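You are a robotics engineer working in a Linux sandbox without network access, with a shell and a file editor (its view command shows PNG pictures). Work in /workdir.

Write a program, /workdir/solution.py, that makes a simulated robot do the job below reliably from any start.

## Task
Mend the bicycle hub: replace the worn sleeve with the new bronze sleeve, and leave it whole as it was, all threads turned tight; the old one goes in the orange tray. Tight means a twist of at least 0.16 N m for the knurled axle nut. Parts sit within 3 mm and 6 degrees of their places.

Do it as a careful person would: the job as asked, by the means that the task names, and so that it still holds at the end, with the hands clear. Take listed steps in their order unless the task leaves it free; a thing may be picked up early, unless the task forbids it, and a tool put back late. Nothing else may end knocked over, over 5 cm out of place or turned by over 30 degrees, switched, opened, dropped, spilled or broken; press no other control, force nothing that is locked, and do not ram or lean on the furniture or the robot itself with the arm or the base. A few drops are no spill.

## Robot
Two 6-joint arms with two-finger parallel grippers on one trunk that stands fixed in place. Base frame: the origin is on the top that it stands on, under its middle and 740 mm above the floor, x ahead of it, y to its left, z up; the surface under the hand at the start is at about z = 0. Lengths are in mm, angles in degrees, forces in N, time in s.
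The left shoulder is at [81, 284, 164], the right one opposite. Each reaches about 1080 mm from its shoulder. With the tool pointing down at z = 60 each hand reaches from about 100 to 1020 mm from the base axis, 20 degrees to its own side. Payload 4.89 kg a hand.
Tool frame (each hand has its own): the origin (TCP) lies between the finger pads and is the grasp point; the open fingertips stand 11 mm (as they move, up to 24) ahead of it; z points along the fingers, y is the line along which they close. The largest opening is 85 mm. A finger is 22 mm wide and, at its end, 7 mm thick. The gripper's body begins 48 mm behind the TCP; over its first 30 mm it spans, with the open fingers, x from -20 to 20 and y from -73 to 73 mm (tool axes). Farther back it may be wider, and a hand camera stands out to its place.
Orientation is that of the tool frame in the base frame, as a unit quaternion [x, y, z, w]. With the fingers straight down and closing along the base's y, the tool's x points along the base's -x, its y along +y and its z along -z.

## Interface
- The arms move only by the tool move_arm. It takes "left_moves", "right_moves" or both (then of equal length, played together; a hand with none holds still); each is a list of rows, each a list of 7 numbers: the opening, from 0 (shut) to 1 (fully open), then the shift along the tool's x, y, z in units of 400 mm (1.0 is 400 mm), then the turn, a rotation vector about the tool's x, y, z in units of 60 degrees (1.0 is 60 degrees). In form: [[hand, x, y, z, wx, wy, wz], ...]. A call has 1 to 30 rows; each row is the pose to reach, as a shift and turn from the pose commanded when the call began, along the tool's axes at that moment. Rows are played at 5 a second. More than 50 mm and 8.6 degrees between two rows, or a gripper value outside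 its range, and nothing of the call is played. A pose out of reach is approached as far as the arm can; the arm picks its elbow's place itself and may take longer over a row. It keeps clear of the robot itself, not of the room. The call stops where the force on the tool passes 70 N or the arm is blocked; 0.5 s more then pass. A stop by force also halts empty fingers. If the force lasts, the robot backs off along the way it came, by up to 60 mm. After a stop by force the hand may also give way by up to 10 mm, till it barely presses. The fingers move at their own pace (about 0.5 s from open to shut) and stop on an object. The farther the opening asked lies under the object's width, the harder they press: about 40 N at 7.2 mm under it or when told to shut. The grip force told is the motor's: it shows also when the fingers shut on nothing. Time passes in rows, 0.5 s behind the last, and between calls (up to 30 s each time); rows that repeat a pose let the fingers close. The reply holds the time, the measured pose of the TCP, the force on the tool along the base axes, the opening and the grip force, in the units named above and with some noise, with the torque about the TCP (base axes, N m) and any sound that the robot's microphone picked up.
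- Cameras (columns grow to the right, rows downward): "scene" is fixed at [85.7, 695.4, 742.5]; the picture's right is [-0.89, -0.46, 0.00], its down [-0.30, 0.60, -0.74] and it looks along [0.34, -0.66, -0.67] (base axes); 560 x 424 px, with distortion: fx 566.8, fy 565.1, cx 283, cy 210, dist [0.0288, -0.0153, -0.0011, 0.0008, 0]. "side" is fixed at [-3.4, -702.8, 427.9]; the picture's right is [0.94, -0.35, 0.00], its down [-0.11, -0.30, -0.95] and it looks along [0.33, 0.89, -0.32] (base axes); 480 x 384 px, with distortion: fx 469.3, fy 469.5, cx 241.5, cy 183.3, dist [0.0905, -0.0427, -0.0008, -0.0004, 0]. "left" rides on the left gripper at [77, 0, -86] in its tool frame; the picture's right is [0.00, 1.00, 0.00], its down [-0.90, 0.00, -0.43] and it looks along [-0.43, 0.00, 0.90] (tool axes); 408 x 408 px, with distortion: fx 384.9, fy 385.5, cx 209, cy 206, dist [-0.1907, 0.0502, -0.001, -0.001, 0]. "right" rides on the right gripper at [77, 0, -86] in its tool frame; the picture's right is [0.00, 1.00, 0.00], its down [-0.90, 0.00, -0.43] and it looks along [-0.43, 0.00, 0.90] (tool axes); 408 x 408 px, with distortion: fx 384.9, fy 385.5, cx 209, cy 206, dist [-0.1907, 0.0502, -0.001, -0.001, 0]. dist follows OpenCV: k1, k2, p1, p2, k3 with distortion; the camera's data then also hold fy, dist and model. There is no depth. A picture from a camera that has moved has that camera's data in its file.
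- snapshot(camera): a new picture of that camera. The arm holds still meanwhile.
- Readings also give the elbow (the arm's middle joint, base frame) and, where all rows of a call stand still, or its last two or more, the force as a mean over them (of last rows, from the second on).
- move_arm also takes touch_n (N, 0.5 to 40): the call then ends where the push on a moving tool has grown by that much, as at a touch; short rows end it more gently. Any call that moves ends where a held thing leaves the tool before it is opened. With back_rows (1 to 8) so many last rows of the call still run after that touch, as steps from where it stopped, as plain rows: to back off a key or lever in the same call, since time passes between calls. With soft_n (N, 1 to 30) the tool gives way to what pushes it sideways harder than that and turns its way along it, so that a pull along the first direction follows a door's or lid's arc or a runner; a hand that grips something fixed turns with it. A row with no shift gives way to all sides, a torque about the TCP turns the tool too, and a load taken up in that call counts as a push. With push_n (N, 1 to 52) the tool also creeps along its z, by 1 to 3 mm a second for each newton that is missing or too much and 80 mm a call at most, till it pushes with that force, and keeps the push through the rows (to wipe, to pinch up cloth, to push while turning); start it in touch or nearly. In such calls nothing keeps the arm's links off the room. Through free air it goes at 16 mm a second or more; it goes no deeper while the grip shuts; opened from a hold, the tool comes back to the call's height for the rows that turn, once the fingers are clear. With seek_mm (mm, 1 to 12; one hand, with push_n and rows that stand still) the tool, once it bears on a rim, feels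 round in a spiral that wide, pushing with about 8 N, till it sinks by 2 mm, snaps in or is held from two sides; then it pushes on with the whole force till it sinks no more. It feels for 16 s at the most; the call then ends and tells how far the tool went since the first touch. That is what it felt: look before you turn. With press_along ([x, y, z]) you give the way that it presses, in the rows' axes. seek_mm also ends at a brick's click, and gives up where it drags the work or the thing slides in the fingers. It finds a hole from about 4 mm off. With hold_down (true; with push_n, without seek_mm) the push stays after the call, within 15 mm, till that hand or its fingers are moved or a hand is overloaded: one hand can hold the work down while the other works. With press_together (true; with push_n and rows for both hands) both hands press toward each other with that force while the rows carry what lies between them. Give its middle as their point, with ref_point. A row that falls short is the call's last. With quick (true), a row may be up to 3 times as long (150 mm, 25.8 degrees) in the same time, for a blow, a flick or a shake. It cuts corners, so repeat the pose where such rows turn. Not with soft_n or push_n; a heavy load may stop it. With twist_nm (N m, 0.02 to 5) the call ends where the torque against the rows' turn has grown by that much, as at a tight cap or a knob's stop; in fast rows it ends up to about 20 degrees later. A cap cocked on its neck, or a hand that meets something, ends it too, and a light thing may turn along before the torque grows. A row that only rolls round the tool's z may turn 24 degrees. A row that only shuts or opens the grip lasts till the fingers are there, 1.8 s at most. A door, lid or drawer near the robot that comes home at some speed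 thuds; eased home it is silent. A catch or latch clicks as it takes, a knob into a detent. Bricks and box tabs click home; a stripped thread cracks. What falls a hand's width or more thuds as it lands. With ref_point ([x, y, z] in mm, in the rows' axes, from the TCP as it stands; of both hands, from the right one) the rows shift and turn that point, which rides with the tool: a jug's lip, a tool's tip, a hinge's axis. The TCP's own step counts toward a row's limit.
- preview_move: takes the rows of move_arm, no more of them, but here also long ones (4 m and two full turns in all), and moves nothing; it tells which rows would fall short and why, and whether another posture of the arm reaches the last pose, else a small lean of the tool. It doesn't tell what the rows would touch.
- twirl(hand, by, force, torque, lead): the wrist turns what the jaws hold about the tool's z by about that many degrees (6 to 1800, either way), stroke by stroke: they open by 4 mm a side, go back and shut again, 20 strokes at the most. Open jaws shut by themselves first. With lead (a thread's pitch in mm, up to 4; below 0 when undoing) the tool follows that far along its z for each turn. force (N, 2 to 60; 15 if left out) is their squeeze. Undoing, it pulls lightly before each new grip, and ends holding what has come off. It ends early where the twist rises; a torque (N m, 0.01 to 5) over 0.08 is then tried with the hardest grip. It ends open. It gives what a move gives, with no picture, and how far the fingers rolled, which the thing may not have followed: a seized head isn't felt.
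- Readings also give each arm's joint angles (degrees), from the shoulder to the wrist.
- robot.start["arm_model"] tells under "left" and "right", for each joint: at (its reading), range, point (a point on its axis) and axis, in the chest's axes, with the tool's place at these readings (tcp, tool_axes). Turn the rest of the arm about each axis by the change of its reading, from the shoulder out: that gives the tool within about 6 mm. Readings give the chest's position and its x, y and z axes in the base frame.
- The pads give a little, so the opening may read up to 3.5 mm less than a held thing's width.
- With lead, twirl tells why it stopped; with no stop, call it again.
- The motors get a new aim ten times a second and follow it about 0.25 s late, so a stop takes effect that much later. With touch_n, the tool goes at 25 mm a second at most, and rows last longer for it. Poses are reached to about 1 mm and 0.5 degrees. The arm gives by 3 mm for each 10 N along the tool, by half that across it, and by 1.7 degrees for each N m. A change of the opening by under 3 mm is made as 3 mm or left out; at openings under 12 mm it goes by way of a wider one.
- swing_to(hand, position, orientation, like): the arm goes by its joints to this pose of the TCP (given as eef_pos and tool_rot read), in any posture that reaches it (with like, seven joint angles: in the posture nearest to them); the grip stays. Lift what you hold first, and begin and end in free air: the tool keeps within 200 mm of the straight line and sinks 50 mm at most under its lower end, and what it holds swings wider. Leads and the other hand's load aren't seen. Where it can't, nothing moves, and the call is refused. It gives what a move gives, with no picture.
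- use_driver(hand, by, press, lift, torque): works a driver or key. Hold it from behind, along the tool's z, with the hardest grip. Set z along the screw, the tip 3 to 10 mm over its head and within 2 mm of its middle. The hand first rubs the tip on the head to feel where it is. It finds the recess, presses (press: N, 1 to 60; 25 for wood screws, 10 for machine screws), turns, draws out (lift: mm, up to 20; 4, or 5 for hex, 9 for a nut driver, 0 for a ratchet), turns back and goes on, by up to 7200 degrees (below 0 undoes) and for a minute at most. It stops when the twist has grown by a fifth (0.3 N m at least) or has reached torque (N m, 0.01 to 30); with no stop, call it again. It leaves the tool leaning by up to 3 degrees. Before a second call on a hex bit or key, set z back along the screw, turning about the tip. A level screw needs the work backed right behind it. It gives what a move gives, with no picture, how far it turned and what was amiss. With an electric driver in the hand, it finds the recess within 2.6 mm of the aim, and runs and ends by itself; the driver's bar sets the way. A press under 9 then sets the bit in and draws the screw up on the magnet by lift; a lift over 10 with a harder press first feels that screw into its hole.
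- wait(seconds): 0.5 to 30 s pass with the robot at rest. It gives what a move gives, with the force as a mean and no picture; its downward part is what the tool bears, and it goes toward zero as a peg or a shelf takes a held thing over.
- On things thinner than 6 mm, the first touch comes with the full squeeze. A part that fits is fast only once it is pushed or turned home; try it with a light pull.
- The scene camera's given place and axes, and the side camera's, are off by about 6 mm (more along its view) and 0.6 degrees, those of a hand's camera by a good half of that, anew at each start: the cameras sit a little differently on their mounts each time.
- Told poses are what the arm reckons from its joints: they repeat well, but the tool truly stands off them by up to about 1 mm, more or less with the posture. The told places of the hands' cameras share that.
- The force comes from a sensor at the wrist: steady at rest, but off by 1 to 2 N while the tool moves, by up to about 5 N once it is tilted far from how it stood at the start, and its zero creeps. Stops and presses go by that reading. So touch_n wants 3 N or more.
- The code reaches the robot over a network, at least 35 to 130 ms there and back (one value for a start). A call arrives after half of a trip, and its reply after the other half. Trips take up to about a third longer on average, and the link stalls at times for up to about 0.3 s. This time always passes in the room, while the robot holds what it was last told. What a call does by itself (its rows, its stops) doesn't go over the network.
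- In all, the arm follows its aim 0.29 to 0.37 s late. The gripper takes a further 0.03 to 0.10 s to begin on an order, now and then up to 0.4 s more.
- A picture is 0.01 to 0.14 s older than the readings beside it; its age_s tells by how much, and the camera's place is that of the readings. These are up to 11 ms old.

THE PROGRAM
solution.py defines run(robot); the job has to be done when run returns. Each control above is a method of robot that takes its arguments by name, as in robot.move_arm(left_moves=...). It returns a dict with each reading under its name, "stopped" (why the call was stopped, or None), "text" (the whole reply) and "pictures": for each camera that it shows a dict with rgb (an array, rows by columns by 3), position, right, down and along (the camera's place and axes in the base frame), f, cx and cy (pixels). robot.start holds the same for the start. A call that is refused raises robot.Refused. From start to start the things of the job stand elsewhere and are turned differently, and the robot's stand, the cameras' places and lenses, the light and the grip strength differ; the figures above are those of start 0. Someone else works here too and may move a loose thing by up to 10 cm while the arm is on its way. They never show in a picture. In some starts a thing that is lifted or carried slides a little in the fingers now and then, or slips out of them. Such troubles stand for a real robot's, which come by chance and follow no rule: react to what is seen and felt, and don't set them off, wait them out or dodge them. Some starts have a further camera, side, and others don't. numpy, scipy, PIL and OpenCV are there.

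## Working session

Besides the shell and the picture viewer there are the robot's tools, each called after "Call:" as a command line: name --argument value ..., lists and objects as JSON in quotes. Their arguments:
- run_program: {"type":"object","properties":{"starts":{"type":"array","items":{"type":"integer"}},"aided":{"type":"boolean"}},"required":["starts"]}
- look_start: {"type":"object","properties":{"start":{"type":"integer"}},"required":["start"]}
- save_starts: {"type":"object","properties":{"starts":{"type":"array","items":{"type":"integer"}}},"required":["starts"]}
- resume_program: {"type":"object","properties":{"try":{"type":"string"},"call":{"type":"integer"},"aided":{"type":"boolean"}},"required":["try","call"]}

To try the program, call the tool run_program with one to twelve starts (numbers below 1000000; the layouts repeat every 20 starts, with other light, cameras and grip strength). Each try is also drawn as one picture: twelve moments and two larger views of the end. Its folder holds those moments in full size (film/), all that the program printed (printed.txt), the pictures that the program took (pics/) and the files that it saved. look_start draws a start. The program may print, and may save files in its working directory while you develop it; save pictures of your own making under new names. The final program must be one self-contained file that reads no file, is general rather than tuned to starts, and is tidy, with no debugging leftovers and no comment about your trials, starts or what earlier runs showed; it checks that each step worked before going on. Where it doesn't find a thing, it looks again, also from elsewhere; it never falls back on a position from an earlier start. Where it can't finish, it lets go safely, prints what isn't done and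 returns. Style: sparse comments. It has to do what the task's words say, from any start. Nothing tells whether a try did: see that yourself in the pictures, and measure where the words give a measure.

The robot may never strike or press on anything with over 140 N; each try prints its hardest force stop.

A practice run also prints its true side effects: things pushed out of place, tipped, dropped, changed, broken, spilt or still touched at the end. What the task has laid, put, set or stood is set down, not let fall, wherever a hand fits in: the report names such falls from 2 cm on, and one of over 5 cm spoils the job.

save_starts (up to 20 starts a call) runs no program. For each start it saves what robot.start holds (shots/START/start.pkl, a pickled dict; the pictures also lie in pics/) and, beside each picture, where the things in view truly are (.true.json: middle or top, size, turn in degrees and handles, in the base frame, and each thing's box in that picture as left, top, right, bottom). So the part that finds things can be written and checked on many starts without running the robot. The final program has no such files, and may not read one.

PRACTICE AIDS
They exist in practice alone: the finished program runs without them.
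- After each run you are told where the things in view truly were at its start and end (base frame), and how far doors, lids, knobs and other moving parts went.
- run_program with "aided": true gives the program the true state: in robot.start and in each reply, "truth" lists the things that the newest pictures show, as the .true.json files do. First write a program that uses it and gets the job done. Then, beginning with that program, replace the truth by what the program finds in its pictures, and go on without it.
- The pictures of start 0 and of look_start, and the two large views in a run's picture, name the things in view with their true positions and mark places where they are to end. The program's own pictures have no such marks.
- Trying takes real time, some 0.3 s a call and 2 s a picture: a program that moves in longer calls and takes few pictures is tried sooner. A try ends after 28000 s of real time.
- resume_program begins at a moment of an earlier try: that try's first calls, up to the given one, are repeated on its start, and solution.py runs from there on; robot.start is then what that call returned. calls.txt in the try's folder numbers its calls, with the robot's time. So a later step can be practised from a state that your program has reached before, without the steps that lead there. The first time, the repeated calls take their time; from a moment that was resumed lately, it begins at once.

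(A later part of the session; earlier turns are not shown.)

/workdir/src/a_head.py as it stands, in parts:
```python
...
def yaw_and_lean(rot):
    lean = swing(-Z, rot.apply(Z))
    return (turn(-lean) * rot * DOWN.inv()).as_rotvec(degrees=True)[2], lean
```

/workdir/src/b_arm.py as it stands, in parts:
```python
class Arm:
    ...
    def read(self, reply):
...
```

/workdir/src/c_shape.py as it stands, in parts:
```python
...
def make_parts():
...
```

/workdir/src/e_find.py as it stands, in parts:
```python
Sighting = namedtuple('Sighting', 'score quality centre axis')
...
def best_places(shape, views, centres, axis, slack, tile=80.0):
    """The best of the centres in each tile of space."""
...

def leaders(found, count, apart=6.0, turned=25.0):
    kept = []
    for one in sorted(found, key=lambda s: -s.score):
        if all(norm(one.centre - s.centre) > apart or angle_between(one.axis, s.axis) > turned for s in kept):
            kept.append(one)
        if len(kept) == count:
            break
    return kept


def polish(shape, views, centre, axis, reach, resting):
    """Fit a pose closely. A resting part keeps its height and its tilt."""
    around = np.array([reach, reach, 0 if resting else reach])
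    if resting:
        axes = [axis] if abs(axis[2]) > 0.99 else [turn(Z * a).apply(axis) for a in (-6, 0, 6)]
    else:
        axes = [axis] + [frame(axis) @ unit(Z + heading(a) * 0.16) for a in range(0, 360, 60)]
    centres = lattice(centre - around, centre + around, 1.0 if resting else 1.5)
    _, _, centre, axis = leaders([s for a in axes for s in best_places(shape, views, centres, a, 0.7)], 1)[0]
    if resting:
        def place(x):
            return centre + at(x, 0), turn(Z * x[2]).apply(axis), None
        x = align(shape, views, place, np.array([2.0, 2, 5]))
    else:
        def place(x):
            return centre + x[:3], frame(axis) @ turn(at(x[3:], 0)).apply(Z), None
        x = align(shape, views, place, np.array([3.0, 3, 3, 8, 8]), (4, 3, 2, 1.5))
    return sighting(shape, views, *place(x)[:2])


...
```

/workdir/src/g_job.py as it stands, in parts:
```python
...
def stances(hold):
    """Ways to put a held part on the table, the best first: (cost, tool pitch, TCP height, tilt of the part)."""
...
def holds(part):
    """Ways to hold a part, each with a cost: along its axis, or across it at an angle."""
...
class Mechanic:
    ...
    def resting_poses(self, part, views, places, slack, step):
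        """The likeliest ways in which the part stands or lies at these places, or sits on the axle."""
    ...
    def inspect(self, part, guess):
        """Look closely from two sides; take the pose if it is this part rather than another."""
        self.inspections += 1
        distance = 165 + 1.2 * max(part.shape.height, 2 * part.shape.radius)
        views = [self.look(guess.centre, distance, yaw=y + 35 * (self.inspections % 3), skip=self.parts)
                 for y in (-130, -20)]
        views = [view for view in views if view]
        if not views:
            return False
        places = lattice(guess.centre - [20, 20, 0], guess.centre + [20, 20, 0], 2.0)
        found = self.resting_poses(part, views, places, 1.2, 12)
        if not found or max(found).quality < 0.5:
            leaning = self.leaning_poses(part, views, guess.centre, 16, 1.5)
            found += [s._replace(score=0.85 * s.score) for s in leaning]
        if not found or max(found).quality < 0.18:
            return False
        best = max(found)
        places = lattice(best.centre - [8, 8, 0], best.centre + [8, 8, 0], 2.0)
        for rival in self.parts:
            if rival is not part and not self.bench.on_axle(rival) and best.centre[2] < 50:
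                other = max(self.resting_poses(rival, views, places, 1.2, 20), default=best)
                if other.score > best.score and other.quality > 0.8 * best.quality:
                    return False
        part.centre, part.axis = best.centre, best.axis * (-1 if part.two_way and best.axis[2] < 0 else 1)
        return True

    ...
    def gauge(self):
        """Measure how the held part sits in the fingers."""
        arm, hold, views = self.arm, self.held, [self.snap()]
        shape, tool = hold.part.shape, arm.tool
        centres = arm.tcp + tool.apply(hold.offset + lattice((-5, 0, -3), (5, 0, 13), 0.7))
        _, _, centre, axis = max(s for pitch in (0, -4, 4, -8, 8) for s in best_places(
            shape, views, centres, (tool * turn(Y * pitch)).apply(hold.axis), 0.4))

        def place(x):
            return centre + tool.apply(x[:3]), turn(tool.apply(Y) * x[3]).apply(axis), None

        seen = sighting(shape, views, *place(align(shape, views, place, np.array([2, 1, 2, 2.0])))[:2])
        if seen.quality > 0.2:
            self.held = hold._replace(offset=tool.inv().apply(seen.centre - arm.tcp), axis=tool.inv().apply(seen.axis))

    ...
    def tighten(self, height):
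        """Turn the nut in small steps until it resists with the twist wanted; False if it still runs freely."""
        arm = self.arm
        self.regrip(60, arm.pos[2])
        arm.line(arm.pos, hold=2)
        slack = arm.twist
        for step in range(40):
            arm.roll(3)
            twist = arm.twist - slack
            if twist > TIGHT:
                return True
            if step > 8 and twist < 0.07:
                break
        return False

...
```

```bash
cd /workdir && cat > src/z_dev.py <<'EOF'


import pickle, sys, time, traceback, functools
main_run = run
LOG, TRUTH, STATE = [], {}, {}
NAMES = dict(zip(['axle nut', 'sprocket', 'bearing', 'hub shell', 'worn sleeve', 'bronze sleeve'],
                 ['knurled axle nut', 'sprocket', 'sealed bearing', 'hub shell', 'worn sleeve', 'bronze sleeve']))
np.set_printoptions(precision=1, suppress=True, linewidth=200)


def brief(v):
    if isinstance(v, Part):
        return f'<{v.name} {None if v.centre is None else np.round(v.centre, 1)} {np.round(v.axis, 2).tolist()}>'
    if isinstance(v, Sighting):
        return f'S({v.score:.0f} q{v.quality:.2f} {v.centre} {np.round(v.axis, 2).tolist()})'
    if isinstance(v, Hold):
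        return f'H({v.part.name} w{v.width:.1f} off{v.offset} ax{np.round(v.axis, 3).tolist()} a{v.angle})'
    if isinstance(v, Rot):
        y, l = yaw_and_lean(v)
        return f'R({y:.0f} {np.round(l)})'
    if isinstance(v, View):
        return 'view'
    if isinstance(v, (list, tuple)):
        return '[' + ', '.join(brief(x) for x in v[:6]) + ']'
    if isinstance(v, float):
        return f'{v:.2f}'
    return str(v)


class Spy:
    def __init__(self, robot):
        self.real, self.start, self.Refused, self.n, self.t = robot, robot.start, robot.Refused, 0, 0

    def __getattr__(self, name):
        def call(**kw):
            r = getattr(self.real, name)(**kw)
            self.n += 1
            self.t = r.get('t', self.t)
            for t in r.get('truth') or []:
                TRUTH[t['name']] = t
            pad = ' ' * STATE['depth']
            if name == 'snapshot':
                m = STATE['m']
                tag = '/'.join(STATE['stack'])
                LOG.append(dict(tag=tag, pic=r['pictures'][kw['camera']], p=m.arm.tcp, quat=m.arm.tool.as_quat(), w=m.arm.width,
                                truth=r.get('truth'), err=m.camera_error, holding=m.held is not None, hub=m.bench.hub, n=self.n,
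                                held=m.held and (m.held.part.name, *m.held[1:]),
                                parts={p.name: (p.centre, p.axis) for p in m.parts}))
                print(f'{pad}#{self.n} PIC {len(LOG) - 1}')
                for p in m.parts:
                    for t in r.get('truth') or []:
                        if t['name'] == NAMES[p.name] and p is STATE.get('part'):
                            print(f'{pad}   truth', p.name, t['centre'], 'tilt', t.get('tilt'), t.get('foot_top_z'))
            elif name == 'preview_move':
                if 'short' in r['text']:
                    print(f'{pad}#{self.n} preview short')
            else:
                s = 'left' if 'left_moves' in kw or name != 'move_arm' else 'right'
                o = {k: v for k, v in kw.items() if 'moves' not in k}
                rows = kw.get(s + '_moves', [[0] * 7])
                print(f"{pad}#{self.n} t{self.t:.0f} {s[0]} n{len(rows)} {o or ''} p{np.array(r[s + '_eef_pos'])} {brief(Rot.from_quat(r[s + '_tool_rot']))} q6 {r[s + '_joint angles'][-1]:.0f}"
                      f" w{r[s + '_gripper_width']} F{np.array(r[s + '_force'])} T{r[s + '_ft_torque'][2]} {(r['stopped'] or '')[:60]} {[x for x in r if 'sound' in x and r[x]] and r['text'][-120:] or ''}")
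            return r
        return call


def traced(cls, name):
    f = getattr(cls, name)

    @functools.wraps(f)
    def g(self, *a, **k):
        STATE['m'] = self
        for x in a:
            if isinstance(x, Part) and name in ('take_off', 'discard', 'slide_on', 'screw_on', 'locate'):
                STATE['part'] = x
        pad = ' ' * STATE['depth']
        print(f'{pad}> {name} {brief(a)}')
        STATE['depth'] += 1
        STATE['stack'].append(name)
        t0 = time.process_time()
        try:
            hook = globals().get('before_' + name)
            if hook:
                hook(self, *a)
            r = f(self, *a, **k)
            print(f'{pad}< {name} = {brief(r)} cpu {time.process_time() - t0:.1f} {brief(self.held) if name == "gauge" else ""}'
                  f'{[brief(x) for x in a if isinstance(x, Part)] if name in ("inspect", "is_seated", "locate") else ""}')
            return r
        except Exception as e:
            print(f'{pad}! {name} {e!r}')
            raise
        finally:
            STATE['depth'] -= 1
            STATE['stack'].pop()
    setattr(cls, name, g)


for _n in ('survey calibrate find_tray resting_poses leaning_poses candidates inspect locate confirm gauge plan_grip pick plan_place '
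           'set_down fetch pulls_free unscrew take_off discard bring_over_axle is_seated slide_on start_thread screw_on tighten let_go '
           'back_off look').split() + list(globals().get('EXTRA_TRACE', [])):
    if hasattr(Mechanic, _n):
        traced(Mechanic, _n)

_sighting = sighting


def sighting(shape, views, centre, axis):
    s = _sighting(shape, views, centre, axis)
    if STATE['stack'] and STATE['stack'][-1] in ('confirm', 'gauge', 'is_seated', 'calibrate'):
        print(' ' * STATE['depth'] + brief(s))
    return s


def run(robot):
    STATE.update(depth=0, stack=[])
    out = sys.stdout
    sys.stdout = open('log.txt', 'w', buffering=1)
    spy = Spy(robot)
    for t in robot.start.get('truth') or []:
        TRUTH[t['name']] = t
    t0 = time.process_time()
    try:
        globals().get('dev_job', main_run)(spy)
    except Exception as e:
        traceback.print_exc(file=sys.stdout)
        print(repr(e)[:200], file=out)
    finally:
        m = STATE.get('m')
        pickle.dump(LOG, open('log.pkl', 'wb'))
        if m:
            b = m.bench
            pickle.dump(dict(hub=b.hub, err=m.camera_error, green=b.green, seen=b.seen, tray=b.tray and tuple(b.tray),
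                             leaflet=b.leaflet and tuple(b.leaflet), holder=[tuple(h) for h in b.holder], start=robot.start.get('truth'),
                             bases=b.bases), open('bench.pkl', 'wb'))
        sys.stdout.close()
        sys.stdout = out
        for line in open('log.txt'):
            if line[0] not in ' #<>!':
                print(line.rstrip()[:160])
        print(f'calls {spy.n} t {spy.t:.0f} cpu {time.process_time() - t0:.0f} pics {len(LOG)}')
EOF
cat > build.sh <<'EOF'
#!/bin/bash
# build.sh [dev [extra file]]
cd /workdir
cat src/a_head.py src/b_arm.py src/c_shape.py src/d_view.py src/e_find.py src/f_bench.py src/g_job.py > solution.py
[ "$1" = dev ] && { [ -n "$2" ] && cat "$2" >> solution.py; cat src/z_dev.py >> solution.py; }
python -c "import ast;ast.parse(open('solution.py').read())" && wc -l solution.py
EOF
chmod +x build.sh; ./build.sh
cat > tmp/t1.py <<'EOF'
import time,pickle
exec(open('/workdir/solution.py').read())
np.set_printoptions(precision=1,suppress=True)
for p in make_parts()[:5]:
    t=time.time(); H=holds(p); print(p.name,len(H),round(time.time()-t,2))
    best={}
    for c,h in H:
        if h.angle not in best or c<best[h.angle][0]: best[h.angle]=(c,h)
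    for a,(c,h) in sorted(best.items()): print('  ',a,round(c,2),h.offset,[ (round(s[0],2),s[1],round(s[2],1),s[3]) for s in stances(h)][:2])
EOF
OMP_NUM_THREADS=1 python tmp/t1.py
```

```text
1382 solution.py
axle nut 438 0.13
   -180 5.4 [ 0.   0.  16.5] [(np.float64(4.0), np.float64(0.0), np.float64(24.0), 180)]
   -145 6.01 [-4.9  0.  16.9] [(np.float64(4.37), np.float64(35.0), np.float64(26.1), 180)]
   -135 3.52 [ 1.4  0.  14.1] [(np.float64(2.27), np.float64(-45.0), np.float64(24.9), 90)]
   -125 3.42 [ 1.6  0.  14.4] [(np.float64(2.17), np.float64(-35.0), np.float64(26.2), 90)]
   -115 3.38 [ 1.8  0.  14.7] [(np.float64(2.12), np.float64(-25.0), np.float64(27.5), 90)]
   -90 3.17 [ 2.   0.  11.5] [(np.float64(2.0), np.float64(0.0), np.float64(25.0), 90)]
   -65 2.31 [ 7.8  0.  19.3] [(np.float64(0.67), np.float64(-51.0), np.float64(29.7), 14), (np.float64(2.12), np.float64(25.0), np.float64(27.7), 90)]
   -55 1.82 [ 4.6  0.  16.7] [(np.float64(0.45), np.float64(-48.0), np.float64(24.4), 7), (np.float64(0.46), np.float64(-41.0), np.float64(25.5), 14)]
   -45 1.73 [ 7.4  0.  16.9] [(np.float64(0.24), np.float64(-45.0), np.float64(24.9), 0), (np.float64(0.29), np.float64(-38.0), np.float64(26.6), 7)]
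   -35 1.62 [ 1.1  0.  17.1] [(np.float64(0.37), np.float64(-21.0), np.float64(26.4), 14), (np.float64(0.44), np.float64(-28.0), np.float64(26.4), 7)]
   -25 1.52 [ 0.8  0.  17.3] [(np.float64(0.27), np.float64(-18.0), np.float64(26.3), 7), (np.float64(0.3), np.float64(-11.0), np.float64(27.0), 14)]
   -15 1.39 [ 0.5  0.  17.4] [(np.float64(0.14), np.float64(-8.0), np.float64(26.1), 7), (np.float64(0.23), np.float64(-15.0), np.float64(26.1), 0)]
   0 0.0 [ 0.   0.  18.5] [(np.float64(0.0), np.float64(0.0), np.float64(26.0), 0), (np.float64(0.14), np.float64(-7.0), np.float64(27.1), 7)]
   15 1.39 [-0.5  0.  17.4] [(np.float64(0.14), np.float64(8.0), np.float64(26.1), 7), (np.float64(0.23), np.float64(15.0), np.float64(26.1), 0)]
   25 1.52 [-0.8  0.  17.3] [(np.float64(0.27), np.float64(18.0), np.float64(26.3), 7), (np.float64(0.3), np.float64(11.0), np.float64(27.0), 14)]
   35 1.62 [-1.1  0.  17.1] [(np.float64(0.37), np.float64(21.0), np.float64(26.4), 14), (np.float64(0.44), np.float64(28.0), np.float64(26.4), 7)]
   45 1.73 [-7.4  0.  16.9] [(np.float64(0.24), np.float64(45.0), np.float64(24.9), 0), (np.float64(0.29), np.float64(38.0), np.float64(26.6), 7)]
   55 1.76 [-7.6  0.  16.7] [(np.float64(0.28), np.float64(55.0), np.float64(23.3), 0), (np.float64(0.34), np.float64(48.0), np.float64(25.5), 7)]
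   65 1.84 [-7.8  0.  12.3] [(np.float64(0.43), np.float64(58.0), np.float64(22.3), 7), (np.float64(0.53), np.float64(51.0), np.float64(23.8), 14)]
   90 3.17 [-2.   0.  11.5] [(np.float64(2.0), np.float64(0.0), np.float64(25.0), 90)]
   115 3.38 [-1.8  0.  14.7] [(np.float64(2.12), np.float64(25.0), np.float64(27.5), 90)]
   125 3.42 [-1.6  0.  14.4] [(np.float64(2.17), np.float64(35.0), np.float64(26.2), 90)]
   135 3.52 [-1.4  0.  14.1] [(np.float64(2.27), np.float64(45.0), np.float64(24.9), 90)]
   145 3.59 [-1.1  0.  13.9] [(np.float64(2.34), np.float64(55.0), np.float64(23.0), 90)]
   180 5.4 [-0.   0.  16.5] [(np.float64(4.0), np.float64(0.0), np.float64(24.0), 180)]
sprocket 471 0.18
   -180 5.17 [-0.   0.   8.9] [(np.float64(4.0), np.float64(0.0), np.float64(18.9), 180)]
   -145 5.42 [-2.3  0.  12.2] [(np.float64(4.18), np.float64(35.0), np.float64(21.3), 180)]
   -135 5.48 [-2.8  0.  11.8] [(np.float64(4.22), np.float64(45.0), np.float64(20.3), 180)]
   -125 2.94 [-3.3  0.  11.2] [(np.float64(1.69), np.float64(-55.0), np.float64(38.7), 70), (np.float64(4.28), np.float64(55.0), np.float64(19.2), 180)]
   -115 2.69 [-3.6  0.   6.6] [(np.float64(1.52), np.float64(-45.0), np.float64(35.9), 70)]
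   -90 2.37 [-4.   0.   4.9] [(np.float64(1.2), np.float64(-40.0), np.float64(30.8), 50), (np.float64(1.25), np.float64(-30.0), np.float64(34.5), 60)]
   -65 2.24 [-3.6  0.   3.2] [(np.float64(1.08), np.float64(-15.0), np.float64(31.8), 50), (np.float64(1.12), np.float64(-5.0), np.float64(35.1), 60)]
   -55 1.94 [2.7 0.  6.6] [(np.float64(0.45), np.float64(-41.0), np.float64(20.6), 14), (np.float64(1.02), np.float64(-5.0), np.float64(36.4), 50)]
   -45 1.86 [-2.8  0.   9.1] [(np.float64(0.46), np.float64(-31.0), np.float64(20.7), 14), (np.float64(0.61), np.float64(-38.0), np.float64(20.6), 7)]
   -35 1.76 [-2.3  0.   8.7] [(np.float64(0.36), np.float64(-21.0), np.float64(21.0), 14), (np.float64(0.45), np.float64(-28.0), np.float64(20.6), 7)]
   -25 1.61 [-1.7  0.   5.3] [(np.float64(0.36), np.float64(-11.0), np.float64(19.2), 14), (np.float64(0.54), np.float64(-18.0), np.float64(20.0), 7)]
   -15 1.5 [-1.   0.   5.1] [(np.float64(0.26), np.float64(-1.0), np.float64(18.8), 14), (np.float64(0.33), np.float64(-8.0), np.float64(18.8), 7)]
   0 0.0 [ 0.   0.  22.5] [(np.float64(0.0), np.float64(0.0), np.float64(32.5), 0), (np.float64(0.14), np.float64(-7.0), np.float64(34.3), 7)]
   15 1.5 [1.  0.  5.1] [(np.float64(0.26), np.float64(1.0), np.float64(18.8), 14), (np.float64(0.33), np.float64(8.0), np.float64(18.8), 7)]
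   25 1.61 [1.7 0.  5.3] [(np.float64(0.36), np.float64(11.0), np.float64(19.2), 14), (np.float64(0.54), np.float64(18.0), np.float64(20.0), 7)]
   35 1.76 [2.3 0.  8.7] [(np.float64(0.36), np.float64(21.0), np.float64(21.0), 14), (np.float64(0.45), np.float64(28.0), np.float64(20.6), 7)]
   45 1.86 [2.8 0.  9.1] [(np.float64(0.46), np.float64(31.0), np.float64(20.7), 14), (np.float64(0.61), np.float64(38.0), np.float64(20.6), 7)]
   55 1.94 [-2.7  0.   6.6] [(np.float64(0.45), np.float64(41.0), np.float64(20.6), 14), (np.float64(0.5), np.float64(48.0), np.float64(20.0), 7)]
   65 1.98 [-2.4  0.   7.2] [(np.float64(0.49), np.float64(58.0), np.float64(18.8), 7), (np.float64(0.5), np.float64(51.0), np.float64(20.2), 14)]
   90 2.37 [4.  0.  4.9] [(np.float64(1.2), np.float64(40.0), np.float64(30.8), 50), (np.float64(1.25), np.float64(30.0), np.float64(34.5), 60)]
   115 2.54 [3.6 0.  6.6] [(np.float64(1.38), np.float64(55.0), np.float64(33.0), 60), (np.float64(1.52), np.float64(45.0), np.float64(35.9), 70)]
   125 2.74 [3.3 0.  7.2] [(np.float64(1.58), np.float64(55.0), np.float64(35.3), 70)]
   135 5.48 [ 2.8  0.  11.8] [(np.float64(4.22), np.float64(-45.0), np.float64(20.3), 180)]
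   145 5.42 [ 2.3  0.  12.2] [(np.float64(4.18), np.float64(-35.0), np.float64(21.3), 180)]
   180 5.17 [0.  0.  8.9] [(np.float64(4.0), np.float64(0.0), np.float64(18.9), 180)]
bearing 439 0.13
   -180 5.4 [ 0.   0.  18.2] [(np.float64(4.0), np.float64(0.0), np.float64(24.2), 180)]
   -145 5.96 [-6.   0.  18.2] [(np.float64(4.32), np.float64(35.0), np.float64(25.8), 180)]
   -135 3.48 [ 0.   0.  15.2] [(np.float64(2.22), np.float64(-45.0), np.float64(26.2), 90)]
   -125 3.42 [ 0.   0.  15.2] [(np.float64(2.17), np.float64(-35.0), np.float64(28.0), 90)]
   -115 3.34 [ 0.   0.  11.2] [(np.float64(2.18), np.float64(-25.0), np.float64(26.2), 90)]
   -90 3.17 [ 0.   0.  11.2] [(np.float64(2.0), np.float64(0.0), np.float64(26.7), 90)]
   -65 2.69 [ 6.   0.  20.2] [(np.float64(0.78), np.float64(-51.0), np.float64(29.7), 14), (np.float64(2.12), np.float64(25.0), np.float64(31.3), 90)]
   -55 1.97 [ 6.   0.  15.2] [(np.float64(0.48), np.float64(-41.0), np.float64(25.2), 14), (np.float64(0.51), np.float64(-48.0), np.float64(24.2), 7)]
   -45 1.89 [ 0.   0.  18.2] [(np.float64(0.49), np.float64(-31.0), np.float64(26.1), 14), (np.float64(0.63), np.float64(-38.0), np.float64(25.6), 7)]
   -35 1.76 [ 0.   0.  18.2] [(np.float64(0.36), np.float64(-21.0), np.float64(26.6), 14), (np.float64(0.46), np.float64(-28.0), np.float64(26.2), 7)]
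   -25 1.64 [ 0.   0.  15.2] [(np.float64(0.39), np.float64(-11.0), np.float64(25.4), 14), (np.float64(0.56), np.float64(-18.0), np.float64(26.0), 7)]
   -15 1.5 [ 0.   0.  15.2] [(np.float64(0.26), np.float64(-1.0), np.float64(24.8), 14), (np.float64(0.35), np.float64(-8.0), np.float64(25.0), 7)]
   0 0.0 [ 0.   0.  22.5] [(np.float64(0.0), np.float64(0.0), np.float64(28.5), 0), (np.float64(0.14), np.float64(-7.0), np.float64(30.2), 7)]
   15 1.5 [ 0.   0.  15.2] [(np.float64(0.26), np.float64(1.0), np.float64(24.8), 14), (np.float64(0.35), np.float64(8.0), np.float64(25.0), 7)]
   25 1.64 [ 0.   0.  15.2] [(np.float64(0.39), np.float64(11.0), np.float64(25.4), 14), (np.float64(0.56), np.float64(18.0), np.float64(26.0), 7)]
   35 1.76 [ 0.   0.  18.2] [(np.float64(0.36), np.float64(21.0), np.float64(26.6), 14), (np.float64(0.46), np.float64(28.0), np.float64(26.2), 7)]
   45 1.89 [ 0.   0.  18.2] [(np.float64(0.49), np.float64(31.0), np.float64(26.1), 14), (np.float64(0.63), np.float64(38.0), np.float64(25.6), 7)]
   55 1.97 [-6.   0.  15.2] [(np.float64(0.48), np.float64(41.0), np.float64(25.2), 14), (np.float64(0.51), np.float64(48.0), np.float64(24.2), 7)]
   65 1.99 [-6.   0.  15.2] [(np.float64(0.5), np.float64(58.0), np.float64(22.1), 7), (np.float64(0.5), np.float64(51.0), np.float64(23.8), 14)]
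   90 3.17 [ 0.   0.  11.2] [(np.float64(2.0), np.float64(0.0), np.float64(26.7), 90)]
   115 3.34 [ 0.   0.  11.2] [(np.float64(2.18), np.float64(25.0), np.float64(26.2), 90)]
   125 3.42 [ 0.   0.  15.2] [(np.float64(2.17), np.float64(35.0), np.float64(28.0), 90)]
   135 3.48 [ 0.   0.  15.2] [(np.float64(2.22), np.float64(45.0), np.float64(26.2), 90)]
   145 3.52 [ 0.   0.  15.2] [(np.float64(2.28), np.float64(55.0), np.float64(24.2), 90)]
   180 5.4 [ 0.   0.  18.2] [(np.float64(4.0), np.float64(0.0), np.float64(24.2), 180)]
hub shell 269 0.19
   -135 3.63 [ 4.8  0.  10.9] [(np.float64(2.22), np.float64(-45.0), np.float64(39.0), 90), (np.float64(4.22), np.float64(45.0), np.float64(38.4), 180)]
   -125 3.42 [ 4.   0.  10.9] [(np.float64(2.17), np.float64(-35.0), np.float64(39.1), 90), (np.float64(4.28), np.float64(55.0), np.float64(37.2), 180)]
   -115 3.29 [-1.5  0.  10.4] [(np.float64(2.12), np.float64(-25.0), np.float64(36.7), 90)]
   -90 3.17 [-1.6  0.   9.7] [(np.float64(2.0), np.float64(0.0), np.float64(37.6), 90)]
   -65 1.67 [-1.5  0.   9. ] [(np.float64(0.5), np.float64(-51.0), np.float64(43.1), 14), (np.float64(2.12), np.float64(25.0), np.float64(36.7), 90)]
   -55 1.59 [-6.7  0.   9. ] [(np.float64(0.34), np.float64(-48.0), np.float64(37.7), 7), (np.float64(0.45), np.float64(-41.0), np.float64(41.0), 14)]
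   -45 1.63 [-7.2  0.   8.5] [(np.float64(0.22), np.float64(-45.0), np.float64(35.1), 0), (np.float64(0.29), np.float64(-38.0), np.float64(39.0), 7)]
   0 0.0 [ 0.   0.  46.4] [(np.float64(0.0), np.float64(0.0), np.float64(80.5), 0), (np.float64(0.14), np.float64(-7.0), np.float64(82.6), 7)]
   55 1.52 [6.7 0.  9. ] [(np.float64(0.28), np.float64(55.0), np.float64(33.9), 0), (np.float64(0.34), np.float64(48.0), np.float64(37.7), 7)]
   65 1.56 [1.5 0.  9. ] [(np.float64(0.39), np.float64(58.0), np.float64(40.1), 7), (np.float64(0.5), np.float64(51.0), np.float64(43.1), 14)]
   90 3.17 [1.6 0.  9.7] [(np.float64(2.0), np.float64(0.0), np.float64(37.6), 90)]
   115 3.29 [ 1.5  0.  10.4] [(np.float64(2.12), np.float64(25.0), np.float64(36.7), 90)]
   125 3.42 [-4.   0.  10.9] [(np.float64(2.17), np.float64(35.0), np.float64(39.1), 90), (np.float64(4.43), np.float64(-55.0), np.float64(38.7), 180)]
   135 4.13 [-9.4  0.  15.3] [(np.float64(2.22), np.float64(45.0), np.float64(45.4), 90), (np.float64(4.22), np.float64(-45.0), np.float64(38.3), 180)]
worn sleeve 1437 0.4
   -180 5.17 [ 0.  0. 11.] [(np.float64(4.0), np.float64(0.0), np.float64(29.0), 180)]
   -145 5.34 [ 0.  0. 11.] [(np.float64(4.18), np.float64(35.0), np.float64(27.0), 180)]
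   -135 3.41 [ 0.  0. 11.] [(np.float64(2.25), np.float64(-45.0), np.float64(24.6), 90), (np.float64(4.22), np.float64(45.0), np.float64(25.8), 180)]
   -125 3.35 [ 0.  0. 11.] [(np.float64(2.18), np.float64(-35.0), np.float64(25.7), 90), (np.float64(4.28), np.float64(55.0), np.float64(24.3), 180)]
   -115 3.29 [ 0.  0. 11.] [(np.float64(2.12), np.float64(-25.0), np.float64(26.5), 90)]
   -90 3.17 [ 0.  0. 11.] [(np.float64(2.0), np.float64(0.0), np.float64(27.6), 90)]
   -65 1.67 [ 5.9  0.  13.8] [(np.float64(0.5), np.float64(-51.0), np.float64(34.7), 14), (np.float64(2.12), np.float64(25.0), np.float64(26.5), 90)]
   -55 1.51 [ 0.  0. 11.] [(np.float64(0.34), np.float64(-48.0), np.float64(27.3), 7), (np.float64(0.45), np.float64(-41.0), np.float64(29.8), 14)]
   -45 1.39 [ 0.  0. 11.] [(np.float64(0.22), np.float64(-45.0), np.float64(25.8), 0), (np.float64(0.29), np.float64(-38.0), np.float64(28.6), 7)]
   -35 1.34 [ 0.  0. 11.] [(np.float64(0.18), np.float64(-35.0), np.float64(27.0), 0), (np.float64(0.24), np.float64(-28.0), np.float64(29.6), 7)]
   -25 1.29 [ 0.  0. 11.] [(np.float64(0.12), np.float64(-25.0), np.float64(28.0), 0), (np.float64(0.19), np.float64(-18.0), np.float64(30.4), 7)]
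   -15 1.24 [ 0.  0. 11.] [(np.float64(0.08), np.float64(-15.0), np.float64(28.6), 0), (np.float64(0.14), np.float64(-8.0), np.float64(30.8), 7)]
   0 0.0 [ 0.   0.  31.5] [(np.float64(0.0), np.float64(0.0), np.float64(49.5), 0), (np.float64(0.14), np.float64(-7.0), np.float64(51.1), 7)]
   15 1.24 [ 0.  0. 11.] [(np.float64(0.08), np.float64(15.0), np.float64(28.6), 0), (np.float64(0.14), np.float64(8.0), np.float64(30.8), 7)]
   25 1.29 [ 0.  0. 11.] [(np.float64(0.12), np.float64(25.0), np.float64(28.0), 0), (np.float64(0.19), np.float64(18.0), np.float64(30.4), 7)]
   35 1.34 [ 0.  0. 11.] [(np.float64(0.18), np.float64(35.0), np.float64(27.0), 0), (np.float64(0.24), np.float64(28.0), np.float64(29.6), 7)]
   45 1.39 [ 0.  0. 11.] [(np.float64(0.22), np.float64(45.0), np.float64(25.8), 0), (np.float64(0.29), np.float64(38.0), np.float64(28.6), 7)]
   55 1.44 [ 0.  0. 11.] [(np.float64(0.28), np.float64(55.0), np.float64(24.3), 0), (np.float64(0.34), np.float64(48.0), np.float64(27.3), 7)]
   65 1.56 [ 0.  0. 11.] [(np.float64(0.39), np.float64(58.0), np.float64(25.7), 7), (np.float64(0.5), np.float64(51.0), np.float64(28.4), 14)]
   90 3.17 [ 0.  0. 11.] [(np.float64(2.0), np.float64(0.0), np.float64(27.6), 90)]
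   115 3.29 [ 0.  0. 11.] [(np.float64(2.12), np.float64(25.0), np.float64(26.5), 90)]
   125 3.35 [ 0.  0. 11.] [(np.float64(2.18), np.float64(35.0), np.float64(25.7), 90)]
   135 3.41 [ 0.  0. 11.] [(np.float64(2.25), np.float64(45.0), np.float64(24.6), 90), (np.float64(4.22), np.float64(-45.0), np.float64(25.8), 180)]
   145 3.44 [ 0.  0. 11.] [(np.float64(2.28), np.float64(55.0), np.float64(22.9), 90), (np.float64(4.18), np.float64(-35.0), np.float64(27.0), 180)]
   180 5.17 [ 0.  0. 11.] [(np.float64(4.0), np.float64(0.0), np.float64(29.0), 180)]
```

```bash
cd /workdir && python - <<'EOF'
import re
s=open('src/g_job.py').read()
s=s.replace("twist = arm.twist - slack","twist = abs(arm.twist - slack)")
s=s.replace("""        if not found or max(found).quality < 0.5:
""","""        if strongest(found).quality < 0.5:
""").replace("""        if not found or max(found).quality < 0.18:
            return False
        best = max(found)
""","""        best = strongest(found)
        if best.quality < 0.18:
            return False
""").replace("other = max(self.resting_poses(rival, views, places, 1.2, 20), default=best)","other = strongest(self.resting_poses(rival, views, places, 1.2, 20))")
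s=s.replace("_, _, centre, axis = max(s for pitch","_, _, centre, axis = strongest(s for pitch")
open('src/g_job.py','w').write(s)
s=open('src/e_find.py').read()
s=s.replace("def leaders(","""def strongest(found):
    return max(found, key=lambda seen: seen.score, default=Sighting(-np.inf, 0, None, None))


def leaders(""").replace("leaders([s for a in axes for s in best_places(shape, views, centres, a, 0.7)], 1)[0]","strongest(s for a in axes for s in best_places(shape, views, centres, a, 0.7))")
open('src/e_find.py','w').write(s)
EOF
./build.sh dev
```

```text
1526 solution.py
```

Call:
run_program --starts '[0,1,2,3]' --aided true

```text
start 0: the program ran to its end; ended at 426 s after 234 calls; force stops 0; side effects: none; picture: runs/012_start0/film.png
truly, at the start (base frame, mm): bronze sleeve middle [200.0, 27.0, 18.0], turned -47.0 degrees; hub shell middle [250.0, 147.0, 76.0], turned -90.0 degrees; sealed bearing middle [250.0, 147.0, 113.0], turned -90.0 degrees; sprocket middle [250.0, 147.0, 129.0], turned -90.0 degrees; knurled axle nut middle [250.0, 147.0, 147.0], turned -90.0 degrees; orange tray top [250.0, -153.0, 4.0], turned -90.0 degrees; hub leaflet middle [487.0, 104.0, 133.0], turned -74.0 degrees
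truly, at the end (base frame, mm): ball ring middle [250.0, 147.0, 47.0], turned -90.0 degrees; bronze sleeve middle [200.0, 27.0, 18.0], turned -47.0 degrees; hub shell middle [98.0, -181.0, 34.0], turned -90.0 degrees; sealed bearing middle [365.0, 380.0, 6.0], turned -135.0 degrees; sprocket middle [113.0, 139.0, 10.0], turned -90.0 degrees; knurled axle nut middle [303.0, -5.0, 8.0], turned -75.0 degrees; worn sleeve middle [253.0, -154.0, 22.0], turned -90.0 degrees; orange tray top [250.0, -154.0, 4.0], turned -90.0 degrees; orange tray middle [250.0, -154.0, 15.0], turned -90.0 degrees; hub leaflet middle [487.0, 104.0, 133.0], turned -74.0 degrees; puncture kit middle [170.0, -880.0, 8.0], turned -6.0 degrees
Stopped: the worn sleeve did not stay in the tray. Not done: put the worn sleeve in the tray; fit the bronze sleeve; fit the hub shell; fit the bearing; fit the
calls 234 t 426 cpu 30 pics 32

start 1: the program ran to its end; ended at 419 s after 249 calls; force stops 0; side effects: none; picture: runs/012_start1/film.png
truly, at the start (base frame, mm): bronze sleeve middle [350.0, 138.0, 18.0], turned -20.0 degrees; hub shell middle [250.0, 147.0, 76.0], turned -90.0 degrees; sprocket middle [250.0, 147.0, 129.0], turned -90.0 degrees; knurled axle nut middle [250.0, 147.0, 147.0], turned -90.0 degrees; orange tray top [250.0, -153.0, 4.0], turned -90.0 degrees; hub leaflet middle [557.0, 232.0, 133.0], turned -81.0 degrees
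truly, at the end (base frame, mm): ball ring middle [250.0, 147.0, 47.0], turned -90.0 degrees; bronze sleeve middle [350.0, 138.0, 18.0], turned -20.0 degrees; hub shell middle [128.0, 139.0, 34.0], turned -90.0 degrees; sealed bearing middle [365.0, 251.0, 6.0], turned -90.0 degrees; sprocket middle [381.0, 27.0, 10.0], turned -90.0 degrees; knurled axle nut middle [256.0, -6.0, 8.0], turned -73.0 degrees; worn sleeve middle [253.0, -152.0, 22.0], turned -90.0 degrees; orange tray top [250.0, -153.0, 4.0], turned -90.0 degrees; orange tray middle [250.0, -153.0, 15.0], turned -90.0 degrees; puncture kit middle [170.0, -880.0, 8.0], turned -6.0 degrees
Stopped: the worn sleeve did not stay in the tray. Not done: put the worn sleeve in the tray; fit the bronze sleeve; fit the hub shell; fit the bearing; fit the
calls 249 t 419 cpu 27 pics 35

start 2: the program ran to its end; ended at 441 s after 243 calls; force stops 0; side effects: none; picture: runs/012_start2/film.png
truly, at the start (base frame, mm): bronze sleeve middle [392.0, -74.0, 18.0], turned 154.0 degrees; hub shell middle [300.0, 47.0, 76.0], turned -90.0 degrees; sprocket middle [300.0, 47.0, 129.0], turned -90.0 degrees; knurled axle nut middle [300.0, 47.0, 147.0], turned -90.0 degrees; orange tray top [298.0, -199.0, 4.0], turned 17.0 degrees; hub leaflet middle [652.0, -5.0, 133.0], turned -98.0 degrees; orange tray middle [298.0, -199.0, 15.0], turned 17.0 degrees
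truly, at the end (base frame, mm): bronze sleeve middle [392.0, -74.0, 18.0], turned 154.0 degrees; hub shell middle [163.0, 119.0, 34.0], turned -90.0 degrees; sealed bearing middle [447.0, 7.0, 6.0], turned -75.0 degrees; sprocket middle [304.0, 215.0, 10.0], turned -90.0 degrees; knurled axle nut middle [430.0, 103.0, 8.0], turned -77.0 degrees; worn sleeve middle [300.0, -199.0, 22.0], turned -135.0 degrees; orange tray top [298.0, -199.0, 4.0], turned 17.0 degrees; orange tray middle [298.0, -199.0, 15.0], turned 17.0 degrees; puncture kit middle [220.0, -980.0, 8.0], turned -6.0 degrees
Stopped: the worn sleeve did not stay in the tray. Not done: put the worn sleeve in the tray; fit the bronze sleeve; fit the hub shell; fit the bearing; fit the
calls 243 t 441 cpu 28 pics 35

start 3: the program ran to its end; ended at 474 s after 275 calls; force stops 0; side effects: none; picture: runs/012_start3/film.png
truly, at the start (base frame, mm): bronze sleeve middle [462.0, -5.0, 18.0], turned -7.0 degrees; hub shell middle [300.0, 97.0, 76.0], turned -90.0 degrees; sprocket middle [300.0, 97.0, 129.0], turned -90.0 degrees; knurled axle nut middle [300.0, 97.0, 147.0], turned -90.0 degrees; orange tray top [300.0, -203.0, 4.0], turned -90.0 degrees; hub leaflet middle [684.0, 77.0, 133.0], turned -95.0 degrees; orange tray middle [300.0, -203.0, 15.0], turned -90.0 degrees
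truly, at the end (base frame, mm): ball ring middle [300.0, 97.0, 47.0], turned -90.0 degrees; bronze sleeve middle [462.0, -5.0, 18.0], turned -7.0 degrees; hub shell middle [320.0, 266.0, 34.0], turned -90.0 degrees; sealed bearing middle [304.0, -55.0, 6.0], turned -90.0 degrees; sprocket middle [447.0, 169.0, 10.0], turned -90.0 degrees; knurled axle nut middle [162.0, 122.0, 8.0], turned -71.0 degrees; worn sleeve middle [302.0, -201.0, 22.0], turned -90.0 degrees; orange tray top [300.0, -203.0, 4.0], turned -90.0 degrees; orange tray middle [300.0, -203.0, 15.0], turned -90.0 degrees; puncture kit middle [220.0, -930.0, 8.0], turned -6.0 degrees
Stopped: the worn sleeve did not stay in the tray. Not done: put the worn sleeve in the tray; fit the bronze sleeve; fit the hub shell; fit the bearing; fit the
calls 275 t 474 cpu 41 pics 42
```

```bash
cd /workdir && cut -c1-190 runs/012_start0/log.txt | sed -n 1,400p | grep -v "^ *#.* r n" | awk 'NR<130'
```

```text
> survey []
 #4 t12 l n2  p[443.7 342.4 450.1] R(0 [ 0. -0.  0.]) q6 -9 w85.2 F[ 0.5  0.  -0.5] T-0.01  
 > look [[290. 260.   0.], 560.00, 25.60, 0]
  #6 t14 l n6  p[322.1 259.9 450.1] R(-0 [ 0. 25. -0.]) q6 4 w85.2 F[ 1.2  0.2 -0.8] T0.05  
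  #7 t15 l n1  p[322.2 259.8 448.9] R(-0 [ 0. 26. -0.]) q6 4 w85.2 F[ 1.   0.5 -0.4] T0.09  
  #8 PIC 0
 < look = view cpu 0.1 
 > look [[480. 100.   0.], 560.00, 25.60, 0]
  #10 t17 l n9  p[512.1  99.6 448.5] R(-0 [ 0. 26. -0.]) q6 16 w85.2 F[ 0.7  0.4 -0.3] T0.06  
  #11 PIC 1
 < look = view cpu 0.1 
 > look [[290. -10.   0.], 560.00, 25.60, 0]
  #13 t20 l n8  p[322.1 -10.8 449.1] R(-0 [ 0. 25. -0.]) q6 33 w85.2 F[ 1.1  0.6 -0.2] T0.08  
  #14 PIC 2
 < look = view cpu 0.1 
 > look [[ 250. -230.    0.], 560.00, 25.60, 0]
  #15 preview short
  #17 t23 l n8  p[ 277.2 -214.2  449.1] R(30 [-12.  22.   0.]) q6 79 w85.2 F[ 0.7  0.6 -0.2] T0.03  
  #18 PIC 3
 < look = view cpu 0.1 
 > calibrate [[254.8 145.5   0. ]]
  #20 t30 l n11  p[294.5  85.1 448.9] R(0 [-0.  0.  0.]) q6 36 w85.2 F[ 0.5 -0.3 -0.2] T-0.01  
  #21 t32 l n8  p[295.2  85.4 290. ] R(0 [ 0.  0. -0.]) q6 36 w85.2 F[ 0.  -0.3  0.1] T0.02  
  #22 PIC 4
  #24 t34 l n5  p[224.4 205.1 289.4] R(0 [ 0. -0.  0.]) q6 23 w85.2 F[ 0.2 -0.6 -0.1] T-0.01  
  #25 PIC 5
  #27 t37 l n11  p[254.8 145.4 290. ] R(90 [ 0.  0. -0.]) q6 121 w85.2 F[-0.2  0.1 -0.5] T0.0  
  #28 t39 l n4  p[255.  146.  209.9] R(90 [ 0.  0. -0.]) q6 121 w85.2 F[ 0.2 -0.5  0.8] T0.01  
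  #29 t40 l n1 {'touch_n': 10} p[255.1 145.8 200. ] R(90 [ 0.  0. -0.]) q6 121 w85.2 F[ 0.3 -0.4  0.1] T0.02  
  #30 PIC 6
  #31 preview short
  #33 t45 l n20  p[254.9 145.5 199.6] R(-74 [ 0.  0. -0.]) q6 -42 w85.2 F[ 0.4 -0.3  0.5] T0.0  
  #34 t46 l n2  p[254.9 145.5 199.6] R(-90 [ 0. -0.  0.]) q6 -59 w85.2 F[ 0.2 -0.4  0.3] T0.01  
  #35 PIC 7
  #37 t49 l n11  p[254.7 145.4 199.3] R(0 [ 0. -0.  0.]) q6 31 w85.2 F[ 0.3 -0.3  0.5] T0.02  
  #38 PIC 8
  S(398 q0.55 [250.1 146.4 102.2] [0.0, 0.0, 1.0])
 < calibrate = [view, view, view, view, view] cpu 2.8 
 > candidates [<bronze sleeve None [0.0, 0.0, 1.0]>, view]
  > resting_poses [<bronze sleeve None [0.0, 0.0, 1.0]>, [view], [[-39.5 -56.4   0. ]
 [-36.  -56.4   0. ]
 [-32.5 -56.4   0. ]
 ...
 [ 27.  570.1   0. ]
 [ 30.5 570.1   0. ]
 [ 34.  570.1   0. ]], 2.00, 20]
  < resting_poses = [S(238 q0.54 [200.5  26.7  18. ] [0.0, 0.0, 1.0]), S(227 q0.51 [200.3  26.4  18. ] [0.0, 0.0, 1.0])] cpu 1.4 
 < candidates = [S(238 q0.54 [200.5  26.7  18. ] [0.0, 0.0, 1.0])] cpu 1.5 
 > candidates [<bronze sleeve None [0.0, 0.0, 1.0]>, view]
  > resting_poses [<bronze sleeve None [0.0, 0.0, 1.0]>, [view], [[ 168.2 -216.8    0. ]
 [ 171.7 -216.8    0. ]
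 [ 175.2 -216.8    0. ]
 ...
 [ 157.7  416.7    0. ]
 [ 161.2  416.7    0. ]
 [ 164.7  416.7    0. ]], 2.00, 20]
  < resting_poses = [S(267 q0.60 [202.3  27.   18. ] [0.0, 0.0, 1.0]), S(94 q0.24 [195.9  25.3  16.6] [0.97, 0.24, 0.0]), S(252 q0.57 [201.6  26.2  18. ] [0.0, 0.0, 1.0])] cpu 1.3 
 < candidates = [S(267 q0.60 [202.3  27.   18. ] [0.0, 0.0, 1.0])] cpu 1.4 
 > candidates [<bronze sleeve None [0.0, 0.0, 1.0]>, view]
  > resting_poses [<bronze sleeve None [0.0, 0.0, 1.0]>, [view], [[  51.3 -326.8    0. ]
 [  54.8 -326.8    0. ]
 [  58.3 -326.8    0. ]
 ...
 [ 334.8  285.7    0. ]
 [ 338.3  285.7    0. ]
 [ 341.8  285.7    0. ]], 2.00, 20]
  < resting_poses = [] cpu 1.5 
 < candidates = [] cpu 1.6 
 > candidates [<bronze sleeve None [0.0, 0.0, 1.0]>, view]
  > resting_poses [<bronze sleeve None [0.0, 0.0, 1.0]>, [view], [[ 155.  -483.8    0. ]
 [ 158.5 -483.8    0. ]
 [ 162.  -483.8    0. ]
 ...
 [ 179.5   62.2    0. ]
 [ 176.    65.7    0. ]
 [ 179.5   65.7    0. ]], 2.00, 20]
  < resting_poses = [S(57 q0.13 [ 292.2 -486.9   18. ] [0.0, 0.0, 1.0])] cpu 1.8 
 < candidates = [S(57 q0.13 [ 292.2 -486.9   18. ] [0.0, 0.0, 1.0])] cpu 1.8 
< survey = None cpu 13.9 
> take_off [<axle nut [250.1 146.4 147.5] [0.0, 0.0, 1.0]>]
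 > unscrew [<axle nut [250.1 146.4 147.5] [0.0, 0.0, 1.0]>]
  > fetch [<axle nut [250.1 146.4 147.5] [0.0, 0.0, 1.0]>]
   > pick [<axle nut [250.1 146.4 147.5] [0.0, 0.0, 1.0]>]
    > plan_grip [<axle nut [250.1 146.4 147.5] [0.0, 0.0, 1.0]>]
    < plan_grip = [H(axle nut w27.0 off[ 0.   0.  18.5] ax[-0.0, -0.0, -1.0] a0), [250.1 146.4 166. ], R(0 [ 0. -0.  0.])] cpu 0.2 
    #39 t60 l n1  p[254.6 145.5 210.7] R(-0 [ 0. -0.  0.]) q6 31 w43.5 F[ 0.4 -0.4 -0.5] T-0.02  
    #40 t61 l n1  p[250.3 146.4 210.6] R(-0 [ 0. -0.  0.]) q6 31 w43.5 F[ 0.1 -0.9 -0.4] T0.0  
    > confirm [<axle nut [250.1 146.4 147.5] [0.0, 0.0, 1.0]>]
     #41 PIC 9
        truth axle nut [250.0, 147.0, 147.0] tilt 0 [140.0, 155.0]
     S(161 q0.92 [250.1 146.5 147.5] [0.0, 0.0, 1.0])
    < confirm = [250.1 146.5 147.5] cpu 0.4 
    #42 t64 l n9 {'touch_n': 8} p[250.2 146.1 165.8] R(-0 [ 0. -0.  0.]) q6 32 w43.5 F[ 0.  -0.5  0.1] T0.01  
    #43 t66 l n1  p[250.1 146.6 165.7] R(-0 [ 0. -0.  0.]) q6 32 w27.2 F[0.3 2.4 0.5] T0.02  
   < pick = None cpu 0.6 
  < fetch = None cpu 0.6 
  #44 t67 l n1  p[250.1 146.6 165.7] R(-0 [ 0. -0.  0.]) q6 32 w40.5 F[ 0.3 -0.4  0.3] T0.01  
  #45 t70 l n9  p[250.  146.4 165.4] R(164 [ 0. -0.  0.]) q6 -165 w40.5 F[-0.1 -0.3  0.3] T0.01  
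  #46 t71 l n1  p[250.1 146.5 165.5] R(164 [ 0. -0.  0.]) q6 -165 w28.0 F[0.2 0.  0.6] T0.01  
  #47 t75 l n15  p[249.9 146.4 166.9] R(133 [ 0. -0.  0.]) q6 165 w28.0 F[-0.2  0.4  0.3] T-0.03  
  #48 t76 l n1  p[249.9 146.4 166.8] R(133 [ 0. -0.  0.]) q6 165 w40.0 F[ 0.1 -0.1 -0.3] T0.0  
  #49 t80 l n15  p[249.7 146.2 167.1] R(163 [ 0. -0.  0.]) q6 -165 w40.0 F[-0.2 -0.4 -0.1] T0.0  
  #50 t81 l n1  p[250.  146.7 167.3] R(163 [ 0. -0.  0.]) q6 -165 w28.0 F[-0.1 -0.1 -0.2] T-0.01  
  #51 t85 l n15  p[249.8 146.6 168.7] R(134 [-0. -0.  0.]) q6 165 w28.0 F[ 0.2  0.  -0.4] T-0.03  
  #52 t86 l n1  p[249.8 146.6 168.7] R(134 [-0. -0.  0.]) q6 165 w40.0 F[ 0.1 -0.2 -0.2] T0.0  
  #53 t90 l n15  p[249.8 146.3 168.4] R(163 [ 0. -0.  0.]) q6 -165 w40.0 F[ 0.  -0.3 -0.1] T0.0  
  #54 t91 l n1  p[250.  146.8 168.5] R(163 [ 0. -0.  0.]) q6 -165 w28.0 F[-0.1 -0.2  0.2] T-0.01  
  #55 t95 l n15  p[249.9 146.5 170.3] R(134 [-0. -0.  0.]) q6 165 w28.0 F[0.5 0.1 0. ] T-0.02  
  > pulls_free []
   #56 t96 l n2  p[249.9 146.5 170.3] R(134 [ 0. -0.  0.]) q6 165 w28.0 F[1.1 0.4 0. ] T-0.01  
   #57 t97 l n4  p[249.9 146.5 170.3] R(134 [ 0. -0.  0.]) q6 165 w28.0 F[ 1.2 -0.8 -9.6] T-0.01  
   #58 t98 l n1  p[249.9 146.5 170.3] R(134 [ 0. -0.  0.]) q6 165 w28.0 F[-0.6  0.3 -1. ] T-0.01  
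  < pulls_free = False cpu 0.0 
  #59 t100 l n1  p[249.9 146.5 170.2] R(134 [ 0. -0.  0.]) q6 165 w40.0 F[ 0.2 -0.2 -0.2] T0.0  
  #60 t103 l n15  p[249.8 146.2 169.9] R(164 [ 0.  0. -0.]) q6 -165 w40.0 F[-0.1 -0.3 -0.4] T0.0  
  #61 t104 l n1  p[250.1 146.7 170.1] R(163 [ 0.  0. -0.]) q6 -165 w28.0 F[ 0.4 -0.3 -0.2] T-0.01  
  #62 t108 l n15  p[250.  146.4 171.1] R(133 [-0. -0.  0.]) q6 165 w28.0 F[ 0.5 -0.3  0.4] T-0.03  
  > pulls_free []
   #63 t109 l n2  p[250.  146.4 171.1] R(133 [-0. -0.  0.]) q6 165 w28.0 F[0.9 0.  0.4] T-0.02  
   #64 t111 l n4  p[250.  146.4 171.1] R(133 [-0. -0.  0.]) q6 165 w28.0 F[ 1.3 -1.1 -9.4] T-0.02  
   #65 t112 l n1  p[250.  146.4 171.1] R(133 [-0. -0.  0.]) q6 165 w28.0 F[-0.5  0.2 -0.8] T-0.01  
  < pulls_free = False cpu 0.0 
  #66 t113 l n1  p[250.  146.4 171. ] R(133 [-0. -0.  0.]) q6 165 w40.0 F[ 0.6 -0.3  0.1] T-0.01  
  #67 t117 l n15  p[249.9 146.1 171.4] R(164 [ 0.  0. -0.]) q6 -165 w40.0 F[ 0.2 -0.4 -0.1] T0.0  
  #68 t118 l n1  p[250.2 146.6 171.5] R(164 [ 0.  0. -0.]) q6 -165 w28.0 F[ 0.3 -0.5  0.4] T-0.01  
  #69 t122 l n15  p[249.8 146.5 173.1] R(133 [ 0. -0.  0.]) q6 165 w28.0 F[ 0.5  0.  -0.1] T-0.03  
  > pulls_free []
   #70 t123 l n2  p[249.8 146.5 173.1] R(134 [ 0. -0.  0.]) q6 165 w28.0 F[1.  0.1 0. ] T-0.01  
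   #71 t124 l n4  p[249.8 146.5 173.1] R(134 [ 0. -0.  0.]) q6 165 w28.0 F[ 1.  -0.9 -9.7] T-0.01  
```

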